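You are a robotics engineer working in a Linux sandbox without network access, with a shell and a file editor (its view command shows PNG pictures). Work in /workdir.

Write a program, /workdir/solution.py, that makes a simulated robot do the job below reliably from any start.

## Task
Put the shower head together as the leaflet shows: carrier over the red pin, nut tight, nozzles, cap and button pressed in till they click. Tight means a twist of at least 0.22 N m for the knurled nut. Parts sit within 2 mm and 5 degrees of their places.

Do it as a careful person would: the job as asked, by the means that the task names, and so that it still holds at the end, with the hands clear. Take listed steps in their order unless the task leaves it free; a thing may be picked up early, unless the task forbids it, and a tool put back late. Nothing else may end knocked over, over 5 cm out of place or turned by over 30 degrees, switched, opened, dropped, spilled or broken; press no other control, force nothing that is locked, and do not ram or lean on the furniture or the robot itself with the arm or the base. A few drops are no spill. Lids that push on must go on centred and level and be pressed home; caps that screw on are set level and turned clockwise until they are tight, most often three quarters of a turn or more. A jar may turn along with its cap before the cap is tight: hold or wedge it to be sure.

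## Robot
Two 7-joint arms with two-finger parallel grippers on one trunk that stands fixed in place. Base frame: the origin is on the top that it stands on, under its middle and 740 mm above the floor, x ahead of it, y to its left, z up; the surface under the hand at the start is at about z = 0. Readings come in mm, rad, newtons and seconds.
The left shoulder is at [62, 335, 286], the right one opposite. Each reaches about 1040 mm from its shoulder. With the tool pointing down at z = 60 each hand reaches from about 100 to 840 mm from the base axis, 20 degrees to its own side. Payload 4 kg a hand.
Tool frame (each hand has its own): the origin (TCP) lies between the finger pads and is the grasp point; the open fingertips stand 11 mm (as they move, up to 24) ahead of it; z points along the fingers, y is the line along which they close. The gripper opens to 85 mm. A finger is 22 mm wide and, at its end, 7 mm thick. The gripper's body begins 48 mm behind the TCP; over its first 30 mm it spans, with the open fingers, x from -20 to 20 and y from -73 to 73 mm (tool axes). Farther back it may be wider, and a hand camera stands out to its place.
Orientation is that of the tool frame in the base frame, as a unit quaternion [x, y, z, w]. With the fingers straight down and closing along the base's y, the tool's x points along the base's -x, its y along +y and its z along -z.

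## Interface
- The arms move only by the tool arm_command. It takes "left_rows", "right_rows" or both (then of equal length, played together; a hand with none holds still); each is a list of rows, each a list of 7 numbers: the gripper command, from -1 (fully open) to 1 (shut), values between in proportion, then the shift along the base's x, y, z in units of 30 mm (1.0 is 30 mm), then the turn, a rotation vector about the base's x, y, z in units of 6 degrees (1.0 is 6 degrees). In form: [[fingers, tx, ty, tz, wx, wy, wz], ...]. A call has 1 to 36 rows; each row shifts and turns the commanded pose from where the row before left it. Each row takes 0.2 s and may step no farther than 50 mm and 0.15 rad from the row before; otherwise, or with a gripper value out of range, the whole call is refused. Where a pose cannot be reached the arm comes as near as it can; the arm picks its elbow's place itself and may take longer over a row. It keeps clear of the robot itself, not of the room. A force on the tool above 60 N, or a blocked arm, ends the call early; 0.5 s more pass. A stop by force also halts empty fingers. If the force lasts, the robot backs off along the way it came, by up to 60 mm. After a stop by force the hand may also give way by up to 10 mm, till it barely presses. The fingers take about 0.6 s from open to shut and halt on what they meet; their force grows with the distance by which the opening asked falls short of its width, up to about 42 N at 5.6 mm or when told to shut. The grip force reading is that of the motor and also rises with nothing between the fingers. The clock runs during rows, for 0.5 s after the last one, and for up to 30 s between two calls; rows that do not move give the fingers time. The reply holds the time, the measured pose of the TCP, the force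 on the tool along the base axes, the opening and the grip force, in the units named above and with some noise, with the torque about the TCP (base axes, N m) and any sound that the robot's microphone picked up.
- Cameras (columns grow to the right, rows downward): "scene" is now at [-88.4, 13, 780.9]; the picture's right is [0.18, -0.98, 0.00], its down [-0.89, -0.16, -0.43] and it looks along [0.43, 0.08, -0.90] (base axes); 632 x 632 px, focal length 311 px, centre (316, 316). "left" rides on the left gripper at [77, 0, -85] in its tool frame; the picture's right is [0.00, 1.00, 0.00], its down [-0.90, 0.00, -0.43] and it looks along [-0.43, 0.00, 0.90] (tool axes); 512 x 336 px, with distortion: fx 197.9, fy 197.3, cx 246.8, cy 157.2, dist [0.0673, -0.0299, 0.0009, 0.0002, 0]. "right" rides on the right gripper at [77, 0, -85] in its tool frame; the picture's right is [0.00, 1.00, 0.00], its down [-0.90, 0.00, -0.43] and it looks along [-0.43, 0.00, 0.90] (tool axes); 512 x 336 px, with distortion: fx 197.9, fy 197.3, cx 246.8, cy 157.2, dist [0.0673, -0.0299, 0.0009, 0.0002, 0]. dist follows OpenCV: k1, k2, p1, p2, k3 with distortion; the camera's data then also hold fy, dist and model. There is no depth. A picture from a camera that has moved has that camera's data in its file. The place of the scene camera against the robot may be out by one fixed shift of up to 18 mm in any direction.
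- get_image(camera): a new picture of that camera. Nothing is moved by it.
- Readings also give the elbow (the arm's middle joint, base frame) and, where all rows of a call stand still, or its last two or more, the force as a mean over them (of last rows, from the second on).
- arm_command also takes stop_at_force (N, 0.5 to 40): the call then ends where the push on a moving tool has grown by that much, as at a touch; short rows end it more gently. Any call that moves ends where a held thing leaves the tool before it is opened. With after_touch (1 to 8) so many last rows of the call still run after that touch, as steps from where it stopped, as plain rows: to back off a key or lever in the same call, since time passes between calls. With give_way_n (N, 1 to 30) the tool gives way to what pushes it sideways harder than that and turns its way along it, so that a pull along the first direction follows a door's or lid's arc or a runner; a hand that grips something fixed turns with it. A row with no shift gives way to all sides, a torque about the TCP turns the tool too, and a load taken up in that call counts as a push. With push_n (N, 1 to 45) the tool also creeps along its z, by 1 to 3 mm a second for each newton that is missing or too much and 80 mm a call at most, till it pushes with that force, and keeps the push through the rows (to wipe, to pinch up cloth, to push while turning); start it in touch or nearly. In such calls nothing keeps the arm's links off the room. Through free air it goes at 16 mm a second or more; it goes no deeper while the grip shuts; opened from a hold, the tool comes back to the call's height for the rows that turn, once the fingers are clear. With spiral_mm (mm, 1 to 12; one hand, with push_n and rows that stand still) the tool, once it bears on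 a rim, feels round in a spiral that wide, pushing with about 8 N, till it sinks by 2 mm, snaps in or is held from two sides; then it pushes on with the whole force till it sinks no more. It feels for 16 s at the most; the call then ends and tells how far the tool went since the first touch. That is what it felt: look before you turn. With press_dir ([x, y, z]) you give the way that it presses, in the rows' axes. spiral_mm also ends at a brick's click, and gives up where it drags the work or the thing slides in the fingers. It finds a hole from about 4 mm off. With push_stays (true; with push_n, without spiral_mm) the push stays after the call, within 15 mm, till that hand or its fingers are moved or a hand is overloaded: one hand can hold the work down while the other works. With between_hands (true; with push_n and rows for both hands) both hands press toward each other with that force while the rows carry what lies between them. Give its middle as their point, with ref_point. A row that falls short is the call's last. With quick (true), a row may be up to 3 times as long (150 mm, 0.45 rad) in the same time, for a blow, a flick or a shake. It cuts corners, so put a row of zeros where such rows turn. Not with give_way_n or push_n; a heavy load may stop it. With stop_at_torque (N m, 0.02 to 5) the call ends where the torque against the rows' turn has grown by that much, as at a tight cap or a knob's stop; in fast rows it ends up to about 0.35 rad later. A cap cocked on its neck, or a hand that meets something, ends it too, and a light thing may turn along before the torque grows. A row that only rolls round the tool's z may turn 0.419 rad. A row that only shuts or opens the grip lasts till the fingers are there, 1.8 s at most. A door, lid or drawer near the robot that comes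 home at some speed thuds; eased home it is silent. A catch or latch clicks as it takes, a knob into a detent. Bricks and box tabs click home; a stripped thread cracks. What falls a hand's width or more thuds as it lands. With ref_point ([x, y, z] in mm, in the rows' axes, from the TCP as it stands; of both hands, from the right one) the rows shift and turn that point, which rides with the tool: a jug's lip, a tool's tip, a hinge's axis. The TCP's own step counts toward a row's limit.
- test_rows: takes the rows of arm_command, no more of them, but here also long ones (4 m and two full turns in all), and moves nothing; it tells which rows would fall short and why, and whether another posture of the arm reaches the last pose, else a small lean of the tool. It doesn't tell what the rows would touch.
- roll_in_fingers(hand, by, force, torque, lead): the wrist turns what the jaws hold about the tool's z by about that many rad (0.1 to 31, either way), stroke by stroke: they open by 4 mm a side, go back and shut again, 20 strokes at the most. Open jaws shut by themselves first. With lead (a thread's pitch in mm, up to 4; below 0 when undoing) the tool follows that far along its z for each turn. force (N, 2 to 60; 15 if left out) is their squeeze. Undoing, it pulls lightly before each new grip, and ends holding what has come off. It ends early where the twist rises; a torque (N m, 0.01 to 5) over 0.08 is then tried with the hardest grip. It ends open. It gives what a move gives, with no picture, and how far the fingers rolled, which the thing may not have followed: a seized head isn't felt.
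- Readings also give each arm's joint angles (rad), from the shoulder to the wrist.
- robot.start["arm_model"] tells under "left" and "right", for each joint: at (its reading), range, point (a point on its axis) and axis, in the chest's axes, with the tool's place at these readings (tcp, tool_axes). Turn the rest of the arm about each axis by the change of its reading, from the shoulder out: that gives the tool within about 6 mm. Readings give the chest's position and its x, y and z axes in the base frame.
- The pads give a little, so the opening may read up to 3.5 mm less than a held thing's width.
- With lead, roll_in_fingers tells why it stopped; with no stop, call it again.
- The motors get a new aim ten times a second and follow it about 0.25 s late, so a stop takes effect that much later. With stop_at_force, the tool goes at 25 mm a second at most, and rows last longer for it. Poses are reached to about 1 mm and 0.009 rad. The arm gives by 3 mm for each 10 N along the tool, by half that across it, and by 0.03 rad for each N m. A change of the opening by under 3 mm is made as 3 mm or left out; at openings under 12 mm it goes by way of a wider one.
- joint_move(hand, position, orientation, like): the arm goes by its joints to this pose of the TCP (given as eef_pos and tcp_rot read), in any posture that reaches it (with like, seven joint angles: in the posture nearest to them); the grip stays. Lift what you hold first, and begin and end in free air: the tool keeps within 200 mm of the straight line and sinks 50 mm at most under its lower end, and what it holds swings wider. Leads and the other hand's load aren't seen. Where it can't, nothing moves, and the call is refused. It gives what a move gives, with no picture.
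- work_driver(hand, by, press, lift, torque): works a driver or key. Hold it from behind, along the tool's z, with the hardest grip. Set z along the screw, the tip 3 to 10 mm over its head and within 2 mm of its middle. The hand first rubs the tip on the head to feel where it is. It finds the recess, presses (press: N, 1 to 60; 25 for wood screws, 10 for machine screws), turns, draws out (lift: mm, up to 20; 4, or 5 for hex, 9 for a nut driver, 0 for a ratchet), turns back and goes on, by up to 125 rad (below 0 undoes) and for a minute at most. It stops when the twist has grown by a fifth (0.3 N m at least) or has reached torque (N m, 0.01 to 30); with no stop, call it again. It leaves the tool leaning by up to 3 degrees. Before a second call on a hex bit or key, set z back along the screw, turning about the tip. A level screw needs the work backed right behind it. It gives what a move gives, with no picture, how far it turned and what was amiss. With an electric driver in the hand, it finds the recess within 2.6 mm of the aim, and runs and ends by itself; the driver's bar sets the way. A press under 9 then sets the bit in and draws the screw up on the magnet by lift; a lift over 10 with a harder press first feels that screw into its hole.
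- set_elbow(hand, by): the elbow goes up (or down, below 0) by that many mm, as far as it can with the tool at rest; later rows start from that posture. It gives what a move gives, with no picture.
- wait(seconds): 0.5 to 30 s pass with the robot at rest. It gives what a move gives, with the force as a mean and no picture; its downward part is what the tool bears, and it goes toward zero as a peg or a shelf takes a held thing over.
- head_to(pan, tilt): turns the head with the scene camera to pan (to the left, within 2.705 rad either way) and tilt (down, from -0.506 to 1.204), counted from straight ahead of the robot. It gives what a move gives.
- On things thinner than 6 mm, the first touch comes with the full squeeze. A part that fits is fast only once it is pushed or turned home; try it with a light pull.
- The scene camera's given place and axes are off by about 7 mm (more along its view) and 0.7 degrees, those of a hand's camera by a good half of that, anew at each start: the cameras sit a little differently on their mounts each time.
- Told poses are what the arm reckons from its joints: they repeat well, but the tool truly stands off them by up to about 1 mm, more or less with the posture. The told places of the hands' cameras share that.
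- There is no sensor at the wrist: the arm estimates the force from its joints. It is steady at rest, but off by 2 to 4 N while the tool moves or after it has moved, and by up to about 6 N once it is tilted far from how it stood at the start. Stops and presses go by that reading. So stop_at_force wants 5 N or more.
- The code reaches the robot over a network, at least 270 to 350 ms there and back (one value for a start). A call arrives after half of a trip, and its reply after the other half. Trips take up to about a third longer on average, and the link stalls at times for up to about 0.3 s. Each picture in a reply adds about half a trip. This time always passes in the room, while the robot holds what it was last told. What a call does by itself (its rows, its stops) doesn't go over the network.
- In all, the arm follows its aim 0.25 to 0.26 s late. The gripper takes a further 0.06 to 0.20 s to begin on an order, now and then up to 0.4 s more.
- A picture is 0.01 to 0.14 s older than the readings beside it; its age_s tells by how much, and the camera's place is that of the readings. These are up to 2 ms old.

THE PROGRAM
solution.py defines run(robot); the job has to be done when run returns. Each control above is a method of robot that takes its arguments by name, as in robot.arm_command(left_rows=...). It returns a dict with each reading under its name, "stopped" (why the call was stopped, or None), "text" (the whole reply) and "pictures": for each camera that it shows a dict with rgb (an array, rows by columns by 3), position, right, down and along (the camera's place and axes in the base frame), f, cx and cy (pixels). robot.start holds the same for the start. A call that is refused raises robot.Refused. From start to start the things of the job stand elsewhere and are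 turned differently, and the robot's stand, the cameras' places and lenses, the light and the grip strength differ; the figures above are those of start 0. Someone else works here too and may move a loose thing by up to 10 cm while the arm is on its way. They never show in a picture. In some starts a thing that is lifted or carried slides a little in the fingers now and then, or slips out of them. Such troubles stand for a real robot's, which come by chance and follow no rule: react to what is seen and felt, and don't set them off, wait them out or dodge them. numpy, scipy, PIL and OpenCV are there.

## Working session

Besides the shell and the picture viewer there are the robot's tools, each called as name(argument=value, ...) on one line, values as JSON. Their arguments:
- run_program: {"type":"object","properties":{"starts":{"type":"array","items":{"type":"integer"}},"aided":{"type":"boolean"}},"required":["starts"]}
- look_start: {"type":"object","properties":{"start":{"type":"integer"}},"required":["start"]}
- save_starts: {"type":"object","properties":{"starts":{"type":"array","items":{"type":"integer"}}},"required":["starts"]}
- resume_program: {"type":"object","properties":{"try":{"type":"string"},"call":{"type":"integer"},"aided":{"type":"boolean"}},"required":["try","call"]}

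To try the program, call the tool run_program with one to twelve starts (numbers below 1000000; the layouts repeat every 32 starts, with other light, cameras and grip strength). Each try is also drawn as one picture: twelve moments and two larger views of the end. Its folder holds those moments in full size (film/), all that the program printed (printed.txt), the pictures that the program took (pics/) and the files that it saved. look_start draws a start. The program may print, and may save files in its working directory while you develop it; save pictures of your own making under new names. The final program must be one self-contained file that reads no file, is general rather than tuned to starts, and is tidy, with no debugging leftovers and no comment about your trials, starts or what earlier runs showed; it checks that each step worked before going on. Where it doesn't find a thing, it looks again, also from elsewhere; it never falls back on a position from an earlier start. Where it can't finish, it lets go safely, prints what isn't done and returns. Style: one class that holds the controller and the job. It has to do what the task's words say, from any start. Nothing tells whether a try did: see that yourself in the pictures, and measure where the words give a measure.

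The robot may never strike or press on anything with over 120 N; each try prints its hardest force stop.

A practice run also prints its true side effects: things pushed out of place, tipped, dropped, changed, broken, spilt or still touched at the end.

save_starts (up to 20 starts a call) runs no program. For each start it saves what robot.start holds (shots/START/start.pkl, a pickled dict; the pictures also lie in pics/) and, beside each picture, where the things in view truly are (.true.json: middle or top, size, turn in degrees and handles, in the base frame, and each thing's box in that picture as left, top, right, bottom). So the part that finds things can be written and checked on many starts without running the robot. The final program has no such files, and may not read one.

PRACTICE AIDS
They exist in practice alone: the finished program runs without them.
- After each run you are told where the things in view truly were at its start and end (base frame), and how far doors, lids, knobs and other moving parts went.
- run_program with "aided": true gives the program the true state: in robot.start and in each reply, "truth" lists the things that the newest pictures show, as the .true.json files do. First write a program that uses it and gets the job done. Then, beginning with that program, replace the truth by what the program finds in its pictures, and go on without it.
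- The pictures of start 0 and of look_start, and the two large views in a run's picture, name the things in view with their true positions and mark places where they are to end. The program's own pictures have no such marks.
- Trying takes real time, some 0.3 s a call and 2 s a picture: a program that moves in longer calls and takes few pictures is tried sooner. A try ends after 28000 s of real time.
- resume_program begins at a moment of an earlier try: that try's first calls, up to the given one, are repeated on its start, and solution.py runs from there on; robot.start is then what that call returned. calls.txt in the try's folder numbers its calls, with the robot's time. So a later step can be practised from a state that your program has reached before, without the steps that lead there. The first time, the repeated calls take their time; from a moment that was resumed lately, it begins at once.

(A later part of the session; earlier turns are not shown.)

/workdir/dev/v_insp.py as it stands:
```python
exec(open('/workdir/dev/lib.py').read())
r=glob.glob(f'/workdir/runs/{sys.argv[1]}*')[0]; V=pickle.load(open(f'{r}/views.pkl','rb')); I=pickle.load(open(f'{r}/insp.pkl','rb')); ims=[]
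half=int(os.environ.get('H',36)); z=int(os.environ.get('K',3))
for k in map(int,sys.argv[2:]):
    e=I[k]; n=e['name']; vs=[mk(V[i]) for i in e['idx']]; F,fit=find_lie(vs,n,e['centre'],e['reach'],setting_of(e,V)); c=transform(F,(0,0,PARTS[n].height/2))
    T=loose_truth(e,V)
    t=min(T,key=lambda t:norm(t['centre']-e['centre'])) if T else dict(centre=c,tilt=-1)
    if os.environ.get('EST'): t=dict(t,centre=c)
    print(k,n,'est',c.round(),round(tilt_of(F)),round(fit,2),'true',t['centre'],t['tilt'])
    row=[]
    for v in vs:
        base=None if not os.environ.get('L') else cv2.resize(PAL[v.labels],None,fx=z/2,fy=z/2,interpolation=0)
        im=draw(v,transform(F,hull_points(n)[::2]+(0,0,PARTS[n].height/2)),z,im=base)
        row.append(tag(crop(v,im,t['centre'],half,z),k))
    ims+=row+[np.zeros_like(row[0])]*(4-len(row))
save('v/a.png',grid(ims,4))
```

run_program(starts=[0,5], aided=true)

```text
start 0: the program ran to its end; ended at 3821 s after 1826 calls; force stops 0; side effects: none; picture: runs/025_start0/film.png
truly, at the start (base frame, mm): water filter middle [384.0, -270.0, 10.0], turned -49.0 degrees; flow limiter middle [270.0, -103.0, 7.0], turned 26.0 degrees; sealing ring middle [440.0, 237.0, 15.0], turned -98.0 degrees; nozzle carrier middle [249.0, 245.0, 11.0], turned -66.0 degrees; spray face middle [470.0, 471.0, 14.0], turned 128.0 degrees; rain nozzle middle [243.0, -210.0, 9.0], turned -140.0 degrees; jet nozzle middle [319.0, -226.0, 9.0], turned -35.0 degrees; rain nozzle middle [173.0, -164.0, 9.0], turned -17.0 degrees; jet nozzle middle [440.0, -53.0, 9.0], turned 141.0 degrees; rain nozzle middle [144.0, -272.0, 9.0], turned -161.0 degrees; jet nozzle middle [263.0, -314.0, 9.0], turned -26.0 degrees; knurled nut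 middle [323.0, -137.0, 6.0], turned -74.0 degrees; trim cap middle [499.0, -74.0, 7.0], turned 164.0 degrees; mode button middle [149.0, 92.0, 8.0], turned 76.0 degrees; leaflet middle [674.0, -58.0, 133.0], turned -82.0 degrees; ring rest middle [440.0, 237.0, 6.0], turned -98.0 degrees
truly, at the end (base frame, mm): nozzle carrier middle [315.0, 51.0, 57.0], turned -90.0 degrees; spray face middle [315.0, 51.0, 54.0], turned 150.0 degrees; rain nozzle middle [350.0, 70.0, 58.0], turned -103.0 degrees; jet nozzle middle [280.0, 31.0, 58.0], turned -35.0 degrees; rain nozzle middle [281.0, 71.0, 58.0], turned -63.0 degrees; jet nozzle middle [316.0, 91.0, 58.0], turned 58.0 degrees; rain nozzle middle [315.0, 11.0, 58.0], turned -8.0 degrees; jet nozzle middle [406.0, 0.0, 9.0], turned -133.0 degrees; knurled nut middle [315.0, 50.0, 74.0], turned -40.0 degrees; trim cap middle [315.0, 50.0, 81.0], turned 141.0 degrees; mode button middle [433.0, 50.0, 40.0], turned -167.0 degrees
[124s c43] filter: DROP
[418s c180] limiter: DROP
[522s c226] limiter: the fingers did not get the limiter
[788s c350] ring: DROP
[879s c401] carrier: DROP
[1031s c492] rain nozzle: DROP
[1414s c686] rain nozzle: DROP
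[1619s c791] jet nozzle: DROP
[1921s c939] jet nozzle: DROP
[1983s c968] jet nozzle: the jet nozzle is no longer where it was
[2069s c1013] jet nozzle: the jet nozzle is no longer where it was
[2129s c1042] jet nozzle: the jet nozzle is no longer where it was
[2216s c1087] jet nozzle: the jet nozzle is no longer where it was
[2276s c1116] jet nozzle: the jet nozzle is no longer where it was
[2362s c1161] jet nozzle: the jet nozzle is no longer where it was
[2422s c1190] jet nozzle: the jet nozzle is no longer where it was
[2422s c1190] GAVE UP the jet nozzle could not be fitted
[2447s c1202] spray face: DROP
[2564s c1279] nut: DROP
[2839s c1373] cap: DROP
[3426s c1629] button: DROP
[3551s c1688] button: the button did not click
sim 3821s calls 1826 pics 466 cpu 521s

start 5: the program ran to its end; ended at 6396 s after 3033 calls; force stops 0; side effects: none; picture: runs/025_start5/film.png
truly, at the start (base frame, mm): water filter middle [433.0, 70.0, 10.0], turned 160.0 degrees; flow limiter middle [546.0, -76.0, 7.0], turned -93.0 degrees; sealing ring middle [763.0, -105.0, 15.0], turned 180.0 degrees; nozzle carrier middle [773.0, 70.0, 11.0], turned -147.0 degrees; spray face middle [986.0, -47.0, 14.0], turned 117.0 degrees; rain nozzle middle [218.0, 78.0, 9.0], turned 111.0 degrees; jet nozzle middle [420.0, 178.0, 9.0], turned 69.0 degrees; rain nozzle middle [334.0, 132.0, 9.0], turned 100.0 degrees; jet nozzle middle [645.0, 184.0, 9.0], turned 90.0 degrees; rain nozzle middle [304.0, -54.0, 9.0], turned -119.0 degrees; jet nozzle middle [451.0, 10.0, 9.0], turned -134.0 degrees; knurled nut middle [455.0, -111.0, 6.0], turned 152.0 degrees; trim cap middle [301.0, -178.0, 7.0], turned -49.0 degrees; mode button middle [350.0, -73.0, 8.0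], turned -40.0 degrees; leaflet middle [615.0, -306.0, 133.0], turned -176.0 degrees
truly, at the end (base frame, mm): sealing ring middle [599.0, 34.0, 43.0], turned 120.0 degrees; nozzle carrier middle [600.0, 35.0, 57.0], turned -180.0 degrees; spray face middle [600.0, 35.0, 54.0], turned 180.0 degrees; rain nozzle middle [218.0, 78.0, 9.0], turned 111.0 degrees; jet nozzle middle [580.0, 0.0, 58.0], turned 50.0 degrees; rain nozzle middle [724.0, 215.0, 11.0], turned -99.0 degrees; rain nozzle middle [620.0, 70.0, 58.0], turned -43.0 degrees; jet nozzle middle [580.0, 70.0, 58.0], turned -130.0 degrees; knurled nut middle [600.0, 35.0, 74.0], turned 131.0 degrees; trim cap middle [596.0, 68.0, 70.0], turned -79.0 degrees; mode button middle [600.0, -83.0, 41.0], turned -88.0 degrees
e: the rain nozzle met something over its place
[871s c422] rain nozzle: the rain nozzle met something over its place
[966s c464] rain nozzle: the rain nozzle met something over its place
[1060s c506] rain nozzle: the rain nozzle met something over its place
[1155s c548] rain nozzle: the rain nozzle met something over its place
[1250s c590] rain nozzle: the rain nozzle met something over its place
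[1345s c632] rain nozzle: the rain nozzle met something over its place
[1363s c642] GAVE UP the rain nozzle could not be fitted
[3078s c1513] GAVE UP the rain nozzle could not be fitted
[3098s c1525] jet nozzle: DROP
[3212s c1582] jet nozzle: the jet nozzle met something over its place
[3309s c1625] jet nozzle: the jet nozzle met something over its place
[3403s c1668] jet nozzle: the jet nozzle met something over its place
[3501s c1711] jet nozzle: the jet nozzle met something over its place
[3600s c1754] jet nozzle: the jet nozzle met something over its place
[3700s c1797] jet nozzle: the jet nozzle met something over its place
[3796s c1840] jet nozzle: the jet nozzle met something over its place
[3815s c1850] GAVE UP the jet nozzle could not be fitted
[4240s c2035] jet nozzle: DROP
[4315s c2066] jet nozzle: the jet nozzle met something over its place
[4405s c2108] jet nozzle: the jet nozzle met something over its place
[4495s c2150] jet nozzle: the jet nozzle met something over its place
[4586s c2192] jet nozzle: the jet nozzle met something over its place
[4676s c2234] jet nozzle: the jet nozzle met something over its place
[4834s c2312] spray face: DROP
[4968s c2378] spray face: the spray face did not go into its place
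[5042s c2415] spray face: the spray face did not go into its place
[5131s c2459] spray face: the spray face did not go into its place
[5219s c2504] spray face: the spray face did not go into its place
[5297s c2549] spray face: the spray face did not go into its place
[5384s c2593] spray face: the spray face did not go into its place
[5484s c2652] nut: DROP
[5765s c2742] cap: DROP
[5851s c2780] cap: the fingers did not get the cap
[5912s c2806] cap: the fingers did not get the cap
[5969s c2833] cap: the fingers did not get the cap
[6026s c2859] cap: the fingers did not get the cap
[6084s c2885] cap: the fingers did not get the cap
[6140s c2911] cap: the fingers did not get the cap
[6197s c2937] cap: the fingers did not get the cap
[6199s c2939] GAVE UP the cap could not be fitted
[6221s c2950] button: DROP
sim 6396s calls 3033 pics 627 cpu 704s
```

```bash
cd /workdir; W=700 python3 dev/summ.py 025_start0; W=600 python3 dev/summ.py 025_start5
```

```text
== 025_start0
filt <DROP> [#0 0.66 z38 t89/90] [#1 0.69 z41 t77/90 e4] [#2 0.65 z39 t86/90] [#3 0.63 z37 t161/90] PUT [#4 0.95 z11 t90/90] [#5 0.95 z11 t90/90] PUT [#6 1.01 z10 t180/0] [#7 1.00 z10 t180/0]
limi <DROP> [#8 0.77 z31 t34/90] [#9 0.70 z35 t135/90] [#10 0.77 z31 t152/90] [#11 0.76 z32 t154/90] <fingers did not get the limiter> [#12 0.76 z33 t90/90] [#13 0.76 z33 t88/90] PUT [#14 1.01 z7 t90/90] [#15 0.98 z7 t90/90] PUT [#16 0.94 z7 t180/0] [#17 0.94 z7 t180/0]
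ring <DROP> [#18 0.82 z33 t28/28] [#19 0.83 z33 t29/28]
carr <DROP> [#20 0.70 z45 t34/34] [#21 0.54 z43 t31/34] [#22 0.38] [#23 0.72 z45 t34/34] PUT [#24 0.83 z10 t0/0]
rain <DROP> [#25 0.77 z63 t2/0] [#26 0.70 z63 t178/0] [#27 0.61 z70 t46/0 e6] [#28 0.76 z63 t178/0] [#29 0.78 z63 t178/0] PUT [#30 1.01 z8 t0/0] [#31 0.99 z8 t0/0] snap
rain [#32 1.02 z8 t180/0] REF REF REF REF [#33 1.00 z8 t180/0] snap
rain [#34 1.01 z8 t0/0] [#35 0.99 z8 t0/0] PUT [#36 1.01 z8 t0/0] [#37 1.00 z8 t0/0] <DROP> [#38 0.72 z64 t178/0] [#39 0.54 z72 t131/0 e14] [#40 0.72 z63 t4/0] [#41 0.74 z64 t179/0] PUT [#42 1.02 z8 t0/0] REF REF REF REF [#43 1.01 z8 t0/0] snap
jet <DROP> [#44 0.97 z9 t90/90] [#45 0.98 z9 t90/90] PUT REF REF REF REF [#46 0.96 z8 t180/0] [#47 0.96 z8 t180/0] snap
jet [#48 0.96 z8 t0/0] [#49 0.96 z8 t180/0] snap
jet [#50 0.98 z8 t0/0] [#51 0.97 z8 t180/0] <DROP> [#52 0.80 z8 t180/0] [#53 0.78 z8 t0/0] [#54 0.78 z8 t0/0] <jet nozzle is no longer where it was> [#55 0.80 z8 t180/0] [#56 0.58 z16 t177/0 e7] [#57 0.76 z8 t180/0] [#58 0.78 z8 t0/0] [#59 0.78 z8 t0/0] <jet nozzle is no longer where it was> [#60 0.81 z8 t180/0] [#61 0.77 z8 t0/0] [#62 0.77 z8 t0/0] <jet nozzle is no longer where it was> [#63 0.80 z8 t0/0] [#64 0.54 z8 t180/0] [#65 0.76 z8 t180/0] [#66 0.77 z8 t0/0] [#67 0.78 z8 t0/0] <jet nozzle is no longer where it was> [#68 0.81 z8 t180/0] [#69 0.78 z8 t180/0] [#70 0.79 z8 t0/0] <jet nozzle is no longer where it was> [#71 0.79 z8 t180/0] [#72 0.57 z15 t3/0 e6] [#73 0.76 z8 t180/0] [#74 0
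spra <DROP> [#79 0.90 z46 t30/30] [#80 0.90 z46 t29/30] PUT [#81 0.97 z14 t0/0]
nut <DROP> [#82 0.56 z73 t7/4] [#83 0.50 z44 t54/4 e88] [#84 0.55 z73 t174/4] [#85 0.54 z73 t173/4] PUT [#86 0.95 z6 t0/0] [#87 0.94 z6 t0/0] roll16.4 roll2.49T
cap <DROP> [#88 0.48 z68 t62/36 e49] [#89 0.49 z44 t55/36 e50] [#90 0.45] [#91 0.44] PUT [#92 0.62 z7 t180/0] [#93 0.68 z7 t180/0] PUT [#94 0.55 z15 t90/90] [#95 0.55 z15 t90/90] PUT [#96 0.84 z7 t180/180] [#97 0.81 z7 t180/180] PUT [#98 0.58 z15 t90/90] [#99 0.53 z15 t90/90] PUT [#100 0.67 z7 t0/0] [#101 0.72 z7 t0/0] z4.2 SPIRAL PRE snap
butt <DROP> [#102 0.02] [#103 0.09] [#104 0.99 z10 t90/90] [#105 1.00 z8 t0/90 e3] PRE <button did not click> [#106 0.71 z46 t30/89] [#107 0.61 z47 t165/89] [#108 0.70 z45 t31/89] [#109 0.68 z44 t22/89] PUT [#110 0.99 z11 t66/66] [#111 1.00 z11 t66/66] PUT [#112 0.95 z8 t0/0] [#113 0.95 z8 t0/0] PRE snap arcs71
== 025_start5
filt <DROP> [#0 1.01 z10 t180/0] [#1 0.97 z10 t180/0]
limi <DROP> [#2 0.93 z7 t0/180] [#3 0.91 z7 t0/180] PUT [#4 0.95 z7 t0/180] [#5 0.93 z7 t0/180]
ring <DROP> [#6 0.82 z43 t22/22] [#7 0.82 z44 t22/22]
carr PUT <DROP> [#8 0.69 z39 t26/26] [#9 0.42] [#10 0.74 z38 t26/26] PUT [#11 0.84 z10 t0/0]
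rain <DROP> [#12 0.64 z62 t35/145] [#13 0.43] [#14 1.02 z8 t180/0] [#15 1.01 z8 t0/0] <rain nozzle met something over its place> PUT [#16 1.04 z8 t180/0] [#17 1.02 z8 t180/0] <rain nozzle met something over its place> PUT [#18 1.03 z8 t0/0] [#19 1.02 z8 t0/0] <rain nozzle met something over its place> PUT [#20 1.04 z8 t180/0] [#21 1.02 z8 t180/0] <rain nozzle met something over its place> PUT [#22 1.03 z8 t180/0] [#23 1.01 z8 t0/0] <rain nozzle met something over its place> PUT [#24 1.03 z8 t0/0] [#25 1.01 z8 t0/0] <rain nozzle met something over its place> PUT [#26 1.03 z8 t0/0] [#27 1.01 z8 
rain [#28 1.03 z8 t0/0] [#29 1.01 z8 t0/0] snap
rain [#30 0.54 z60 t175/180] [#31 0.57 z60 t7/180] PUT [#32 1.02 z8 t0/180] [#33 1.00 z8 t180/180] mark0.012/180 PUT [#34 0.96 z11 t90/90] [#35 0.94 z11 t90/90] PUT [#36 1.00 z11 t90/90] [#37 0.97 z11 t90/90] PUT [#38 1.01 z11 t90/90] [#39 0.99 z11 t90/90] PUT [#40 1.02 z11 t90/90] [#41 0.98 z11 t90/90] PUT [#42 0.98 z11 t90/90] [#43 0.97 z11 t90/90] PUT [#44 1.00 z11 t90/90] [#45 0.97 z11 t90/90] PUT [#46 0.99 z11 t90/90] [#47 0.97 z11 t90/90] PUT [#48 1.00 z11 t90/90] [#49 0.98 z11 t90/90] PUT [#50 1.00 z11 t90/90] [#51 0.97 z11 t90/90] PUT [#52 0.98 z11 t90/90] [#53 0.96 z11 t90/90] PUT [#5
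jet <DROP> [#78 0.69 z60 t21/158] [#79 0.65 z60 t156/158] [#80 0.53 z13 t129/0 e67] [#81 0.96 z8 t0/0] [#82 0.95 z8 t180/0] <jet nozzle met something over its place> PUT [#83 0.95 z8 t180/0] [#84 0.95 z8 t180/0] <jet nozzle met something over its place> PUT [#85 0.96 z8 t0/0] [#86 0.95 z8 t180/0] <jet nozzle met something over its place> PUT [#87 0.96 z8 t0/0] [#88 0.96 z8 t0/0] <jet nozzle met something over its place> PUT [#89 0.96 z8 t180/0] [#90 0.95 z8 t0/0] <jet nozzle met something over its place> PUT [#91 0.96 z8 t180/0] [#92 0.95 z8 t0/0] <jet nozzle met something over its place> PUT 
jet [#95 0.97 z8 t0/0] [#96 0.95 z8 t0/0] snap
jet [#97 0.64 z60 t174/180] [#98 0.63 z60 t8/180] PUT [#99 0.97 z8 t180/180] [#100 0.95 z8 t180/180] mark0.009/180 PUT [#101 1.00 z9 t90/90] [#102 0.96 z9 t90/90] PUT [#103 0.97 z8 t0/0] [#104 0.96 z8 t180/0] <DROP> [#105 0.96 z8 t180/0] [#106 0.94 z8 t180/0] <jet nozzle met something over its place> PUT [#107 0.97 z8 t180/0] [#108 0.95 z8 t180/0] <jet nozzle met something over its place> PUT [#109 0.96 z8 t0/0] [#110 0.95 z8 t180/0] <jet nozzle met something over its place> PUT [#111 0.96 z8 t0/0] [#112 0.95 z8 t0/0] <jet nozzle met something over its place> PUT [#113 0.97 z8 t180/0] [#114 0.
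spra PUT <DROP> [#117 0.69 z53 t34/30 e7] [#118 0.50 z48 t25/30 e11] [#119 0.85 z47 t30/30] PUT [#120 0.98 z14 t0/0] z14.6 SPIRAL z12.5 <spray face did not go into its place> PUT [#121 0.99 z14 t0/0] z13.1 SPIRAL pop z11.2 <spray face did not go into its place> PUT PRE snap [#122 0.98 z14 t0/0] z12.0 SPIRAL pop z10.0 <spray face did not go into its place> PUT PRE snap [#123 0.98 z14 t0/0] z10.2 SPIRAL pop z9.2 <spray face did not go into its place> PUT PRE snap [#124 0.98 z14 t0/0] z10.6 SPIRAL pop z9.9 <spray face did not go into its place> PUT PRE snap [#125 0.97 z14 t0/0] z10.8 SPIRAL pop z
nut <DROP> [#127 0.52 z65 t3/0] [#128 0.49 z77 t69/0 e12] [#129 0.50 z65 t2/0] [#130 0.50 z65 t4/0] PUT [#131 0.94 z6 t0/0] [#132 0.94 z6 t0/0] roll15.5 roll3.36T
cap <DROP> [#133 0.53 z65 t104/158 e36] [#134 0.62 z64 t119/158 e69] [#135 0.53 z64 t46/158 e67] [#136 0.55 z64 t135/158 e68] <fingers did not get the cap> [#137 0.53 z64 t48/158 e67] [#138 0.54 z64 t121/158 e68] <fingers did not get the cap> [#139 0.53 z64 t48/158 e69] [#140 0.52 z64 t126/158 e69] <fingers did not get the cap> [#141 0.52 z64 t51/158 e68] [#142 0.54 z64 t50/158 e68] <fingers did not get the cap> [#143 0.52 z68 t106/158 e69] [#144 0.52 z64 t133/158 e68] <fingers did not get the cap> [#145 0.52 z67 t105/157 e67] [#146 0.52 z64 t120/157 e67] <fingers did not get the cap> [#147 0.
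butt <DROP> [#149 0.97 z10 t90/90] [#150 0.97 z10 t90/90] PUT REF REF REF REF REF REF REF [#151 0.94 z8 t0/0] [#152 0.93 z8 t0/0] PRE snap arcs103
```

```bash
cd /workdir; awk '/lie #35 /{f=1} /lie #39 /{f=0} f' runs/025_start5/log.txt | grep -E "joint|REF|stop_at|put_down|lie" | grep -v "look" | cut -c1-140 | head -40;  H=34 K=3 python3 dev/v_insp.py 025_start5 133 135; cp v/a.png v/b.png;  H=34 K=3 python3 dev/v_insp.py 025_start0 88; python3 -c "
import cv2,numpy as np
ims=[cv2.imread(f'v/{n}.png') for n in 'ba']; w=max(i.shape[1] for i in ims)
cv2.imwrite('v/a.png',np.vstack([np.pad(i,((0,0),(0,w-i.shape[1]),(0,0))) for i in ims]))"
```

```text
    lie #35 [0.94, 0.94] [719 214  11] tilt 90 true [0 0 0] tilt 90
  c778 1669s l joint  [718.5 214.2 135.6 -35.2   0.3] F [-1  0  1] w 35.3 q [ 0.2  1.  -0.   0.7  0.   1.4  0.4]  
  c781 1673s l arm_c {'stop_at_force': 14} [718.7 214.2  26.5 -35.2   0.2] F [-1 -2  2] w 35.3    err [ 0.1 -0.2 -0.2]
put_down
  c786 1683s l joint  [702.6 218.6 135.2 -10.1  10.2] F [0 0 2] w 21.6 q [ 0.2  0.8 -0.   1.2  0.   1.   0. ]  
  c789 1687s l arm_c {'stop_at_force': 10} [717.3 215.9  27.2 -10.1  10.2] F [-2  0  2] w 21.6    err [ 0.4  0.1 -0.4]
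  c794 1694s l joint  [643.3 228.8 135.7  -9.8   0.3] F [-3 -2 -1] w 85.3 q [ 0.2  0.8 -0.   1.2  0.   1.1  0. ]  
  c796 1697s l joint  [705.  309.6 135.3  -9.9   0.4] F [-2 -3  0] w 85.3 q [ 0.   1.  -0.   0.9 -0.   1.3  0.1]  
  c798 1700s l joint  [674.4 131.6 134.7  -9.8   0.3] F [ 0 -1  1] w 85.3 q [ 0.3  0.9  0.   0.9 -0.   1.3 -0.1]  
    lie #36 [0.97, 1.0] [723 215  11] tilt 90 true [1 0 0] tilt 90
  c800 1707s l joint  [641.  229.7 134.5 -10.1  40. ] F [-2 -2  3] w 85.3 q [ 0.2  0.6  0.   2.   0.  -0.1 -0. ]  
  c805 1716s l joint  [688.2 146.3 157.5  20.8  25.9] F [-3  0  1] w 85.3 q [ 0.4  0.7  0.   1.5  0.3  0.6 -0.9]  
  c806 1719s l joint  [688.1 139.3 135.3  65.2  39.9] F [-2 -1  1] w 85.3 q [ 0.6  1.1  0.   0.9  0.7  1.4 -1.9]  
    lie #37 [0.97, 0.97] [723 215  11] tilt 90 true [1 0 0] tilt 90
  c812 1734s l joint  [723.7 215.1 134.9 -10.1   0.4] F [-2 -1  1] w 34.9 q [ 0.2  1.  -0.   0.7  0.   1.4 -0. ]  
  c815 1739s l arm_c {'stop_at_force': 14} [723.2 215.1  26.2 -10.1   0.3] F [-2 -2  0] w 34.9    err [-0.  -0.2 -0.5]
put_down
  c820 1748s l joint  [701.9 218.5 135.3  -9.9  10. ] F [-2 -2  0] w 21.6 q [ 0.2  0.8 -0.   1.2  0.   1.  -0. ]  
  c823 1752s l arm_c {'stop_at_force': 10} [716.4 215.7  27.2  -9.9  10. ] F [-2 -1  2] w 21.6    err [-0.2 -0.1 -0.2]
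  c828 1760s l joint  [643.1 228.6 134.8  -9.9   0.1] F [-3 -1  1] w 85.3 q [ 0.2  0.8 -0.   1.2  0.   1.1 -0. ]  
  c830 1762s l joint  [705.5 309.4 134.6  -9.9   0.1] F [-1 -1  0] w 85.3 q [ 0.   1.  -0.   0.9  0.   1.3  0.1]  
  c832 1765s l joint  [674.1 131.5 134.7  -9.9   0.3] F [-2 -2  1] w 85.3 q [ 0.3  1.  -0.   0.9  0.   1.3 -0.1]  
    lie #38 [0.98, 1.01] [721 217  11] tilt 90 true [ 1 -1  0] tilt 90
  c834 1770s l joint  [702.4 171.5 188.2  -9.9  26.8] F [-3  0  1] w 85.3 q [ 0.2  0.6 -0.   1.5  0.   0.6 -0.1]  
  c835 1773s l joint  [639.3 231.  134.8 -10.1  39.9] F [-3 -2  2] w 85.3 q [ 0.2  0.6  0.   2.   0.1 -0.1 -0. ]  
  c840 1782s l joint  [685.9 150.2 157.9  21.5  26. ] F [-3  0  2] w 85.3 q [ 0.4  0.7  0.   1.5  0.4  0.6 -1. ]  
  c841 1786s l joint  [686.1 141.2 135.5  65.1  40. ] F [-2 -2  1] w 85.3 q [ 0.6  1.1  0.   0.9  0.7  1.4 -1.9]  
133 cap est [560.  35.  65.] 104 0.53 true [596.0, 69.0, 71.0] 158
135 cap est [622.   2.  64.] 46 0.53 true [621.71   2.26  63.72] -1
88 cap est [352.  33.  68.] 62 0.48 true [332.0, 82.0, 73.0] 36
```

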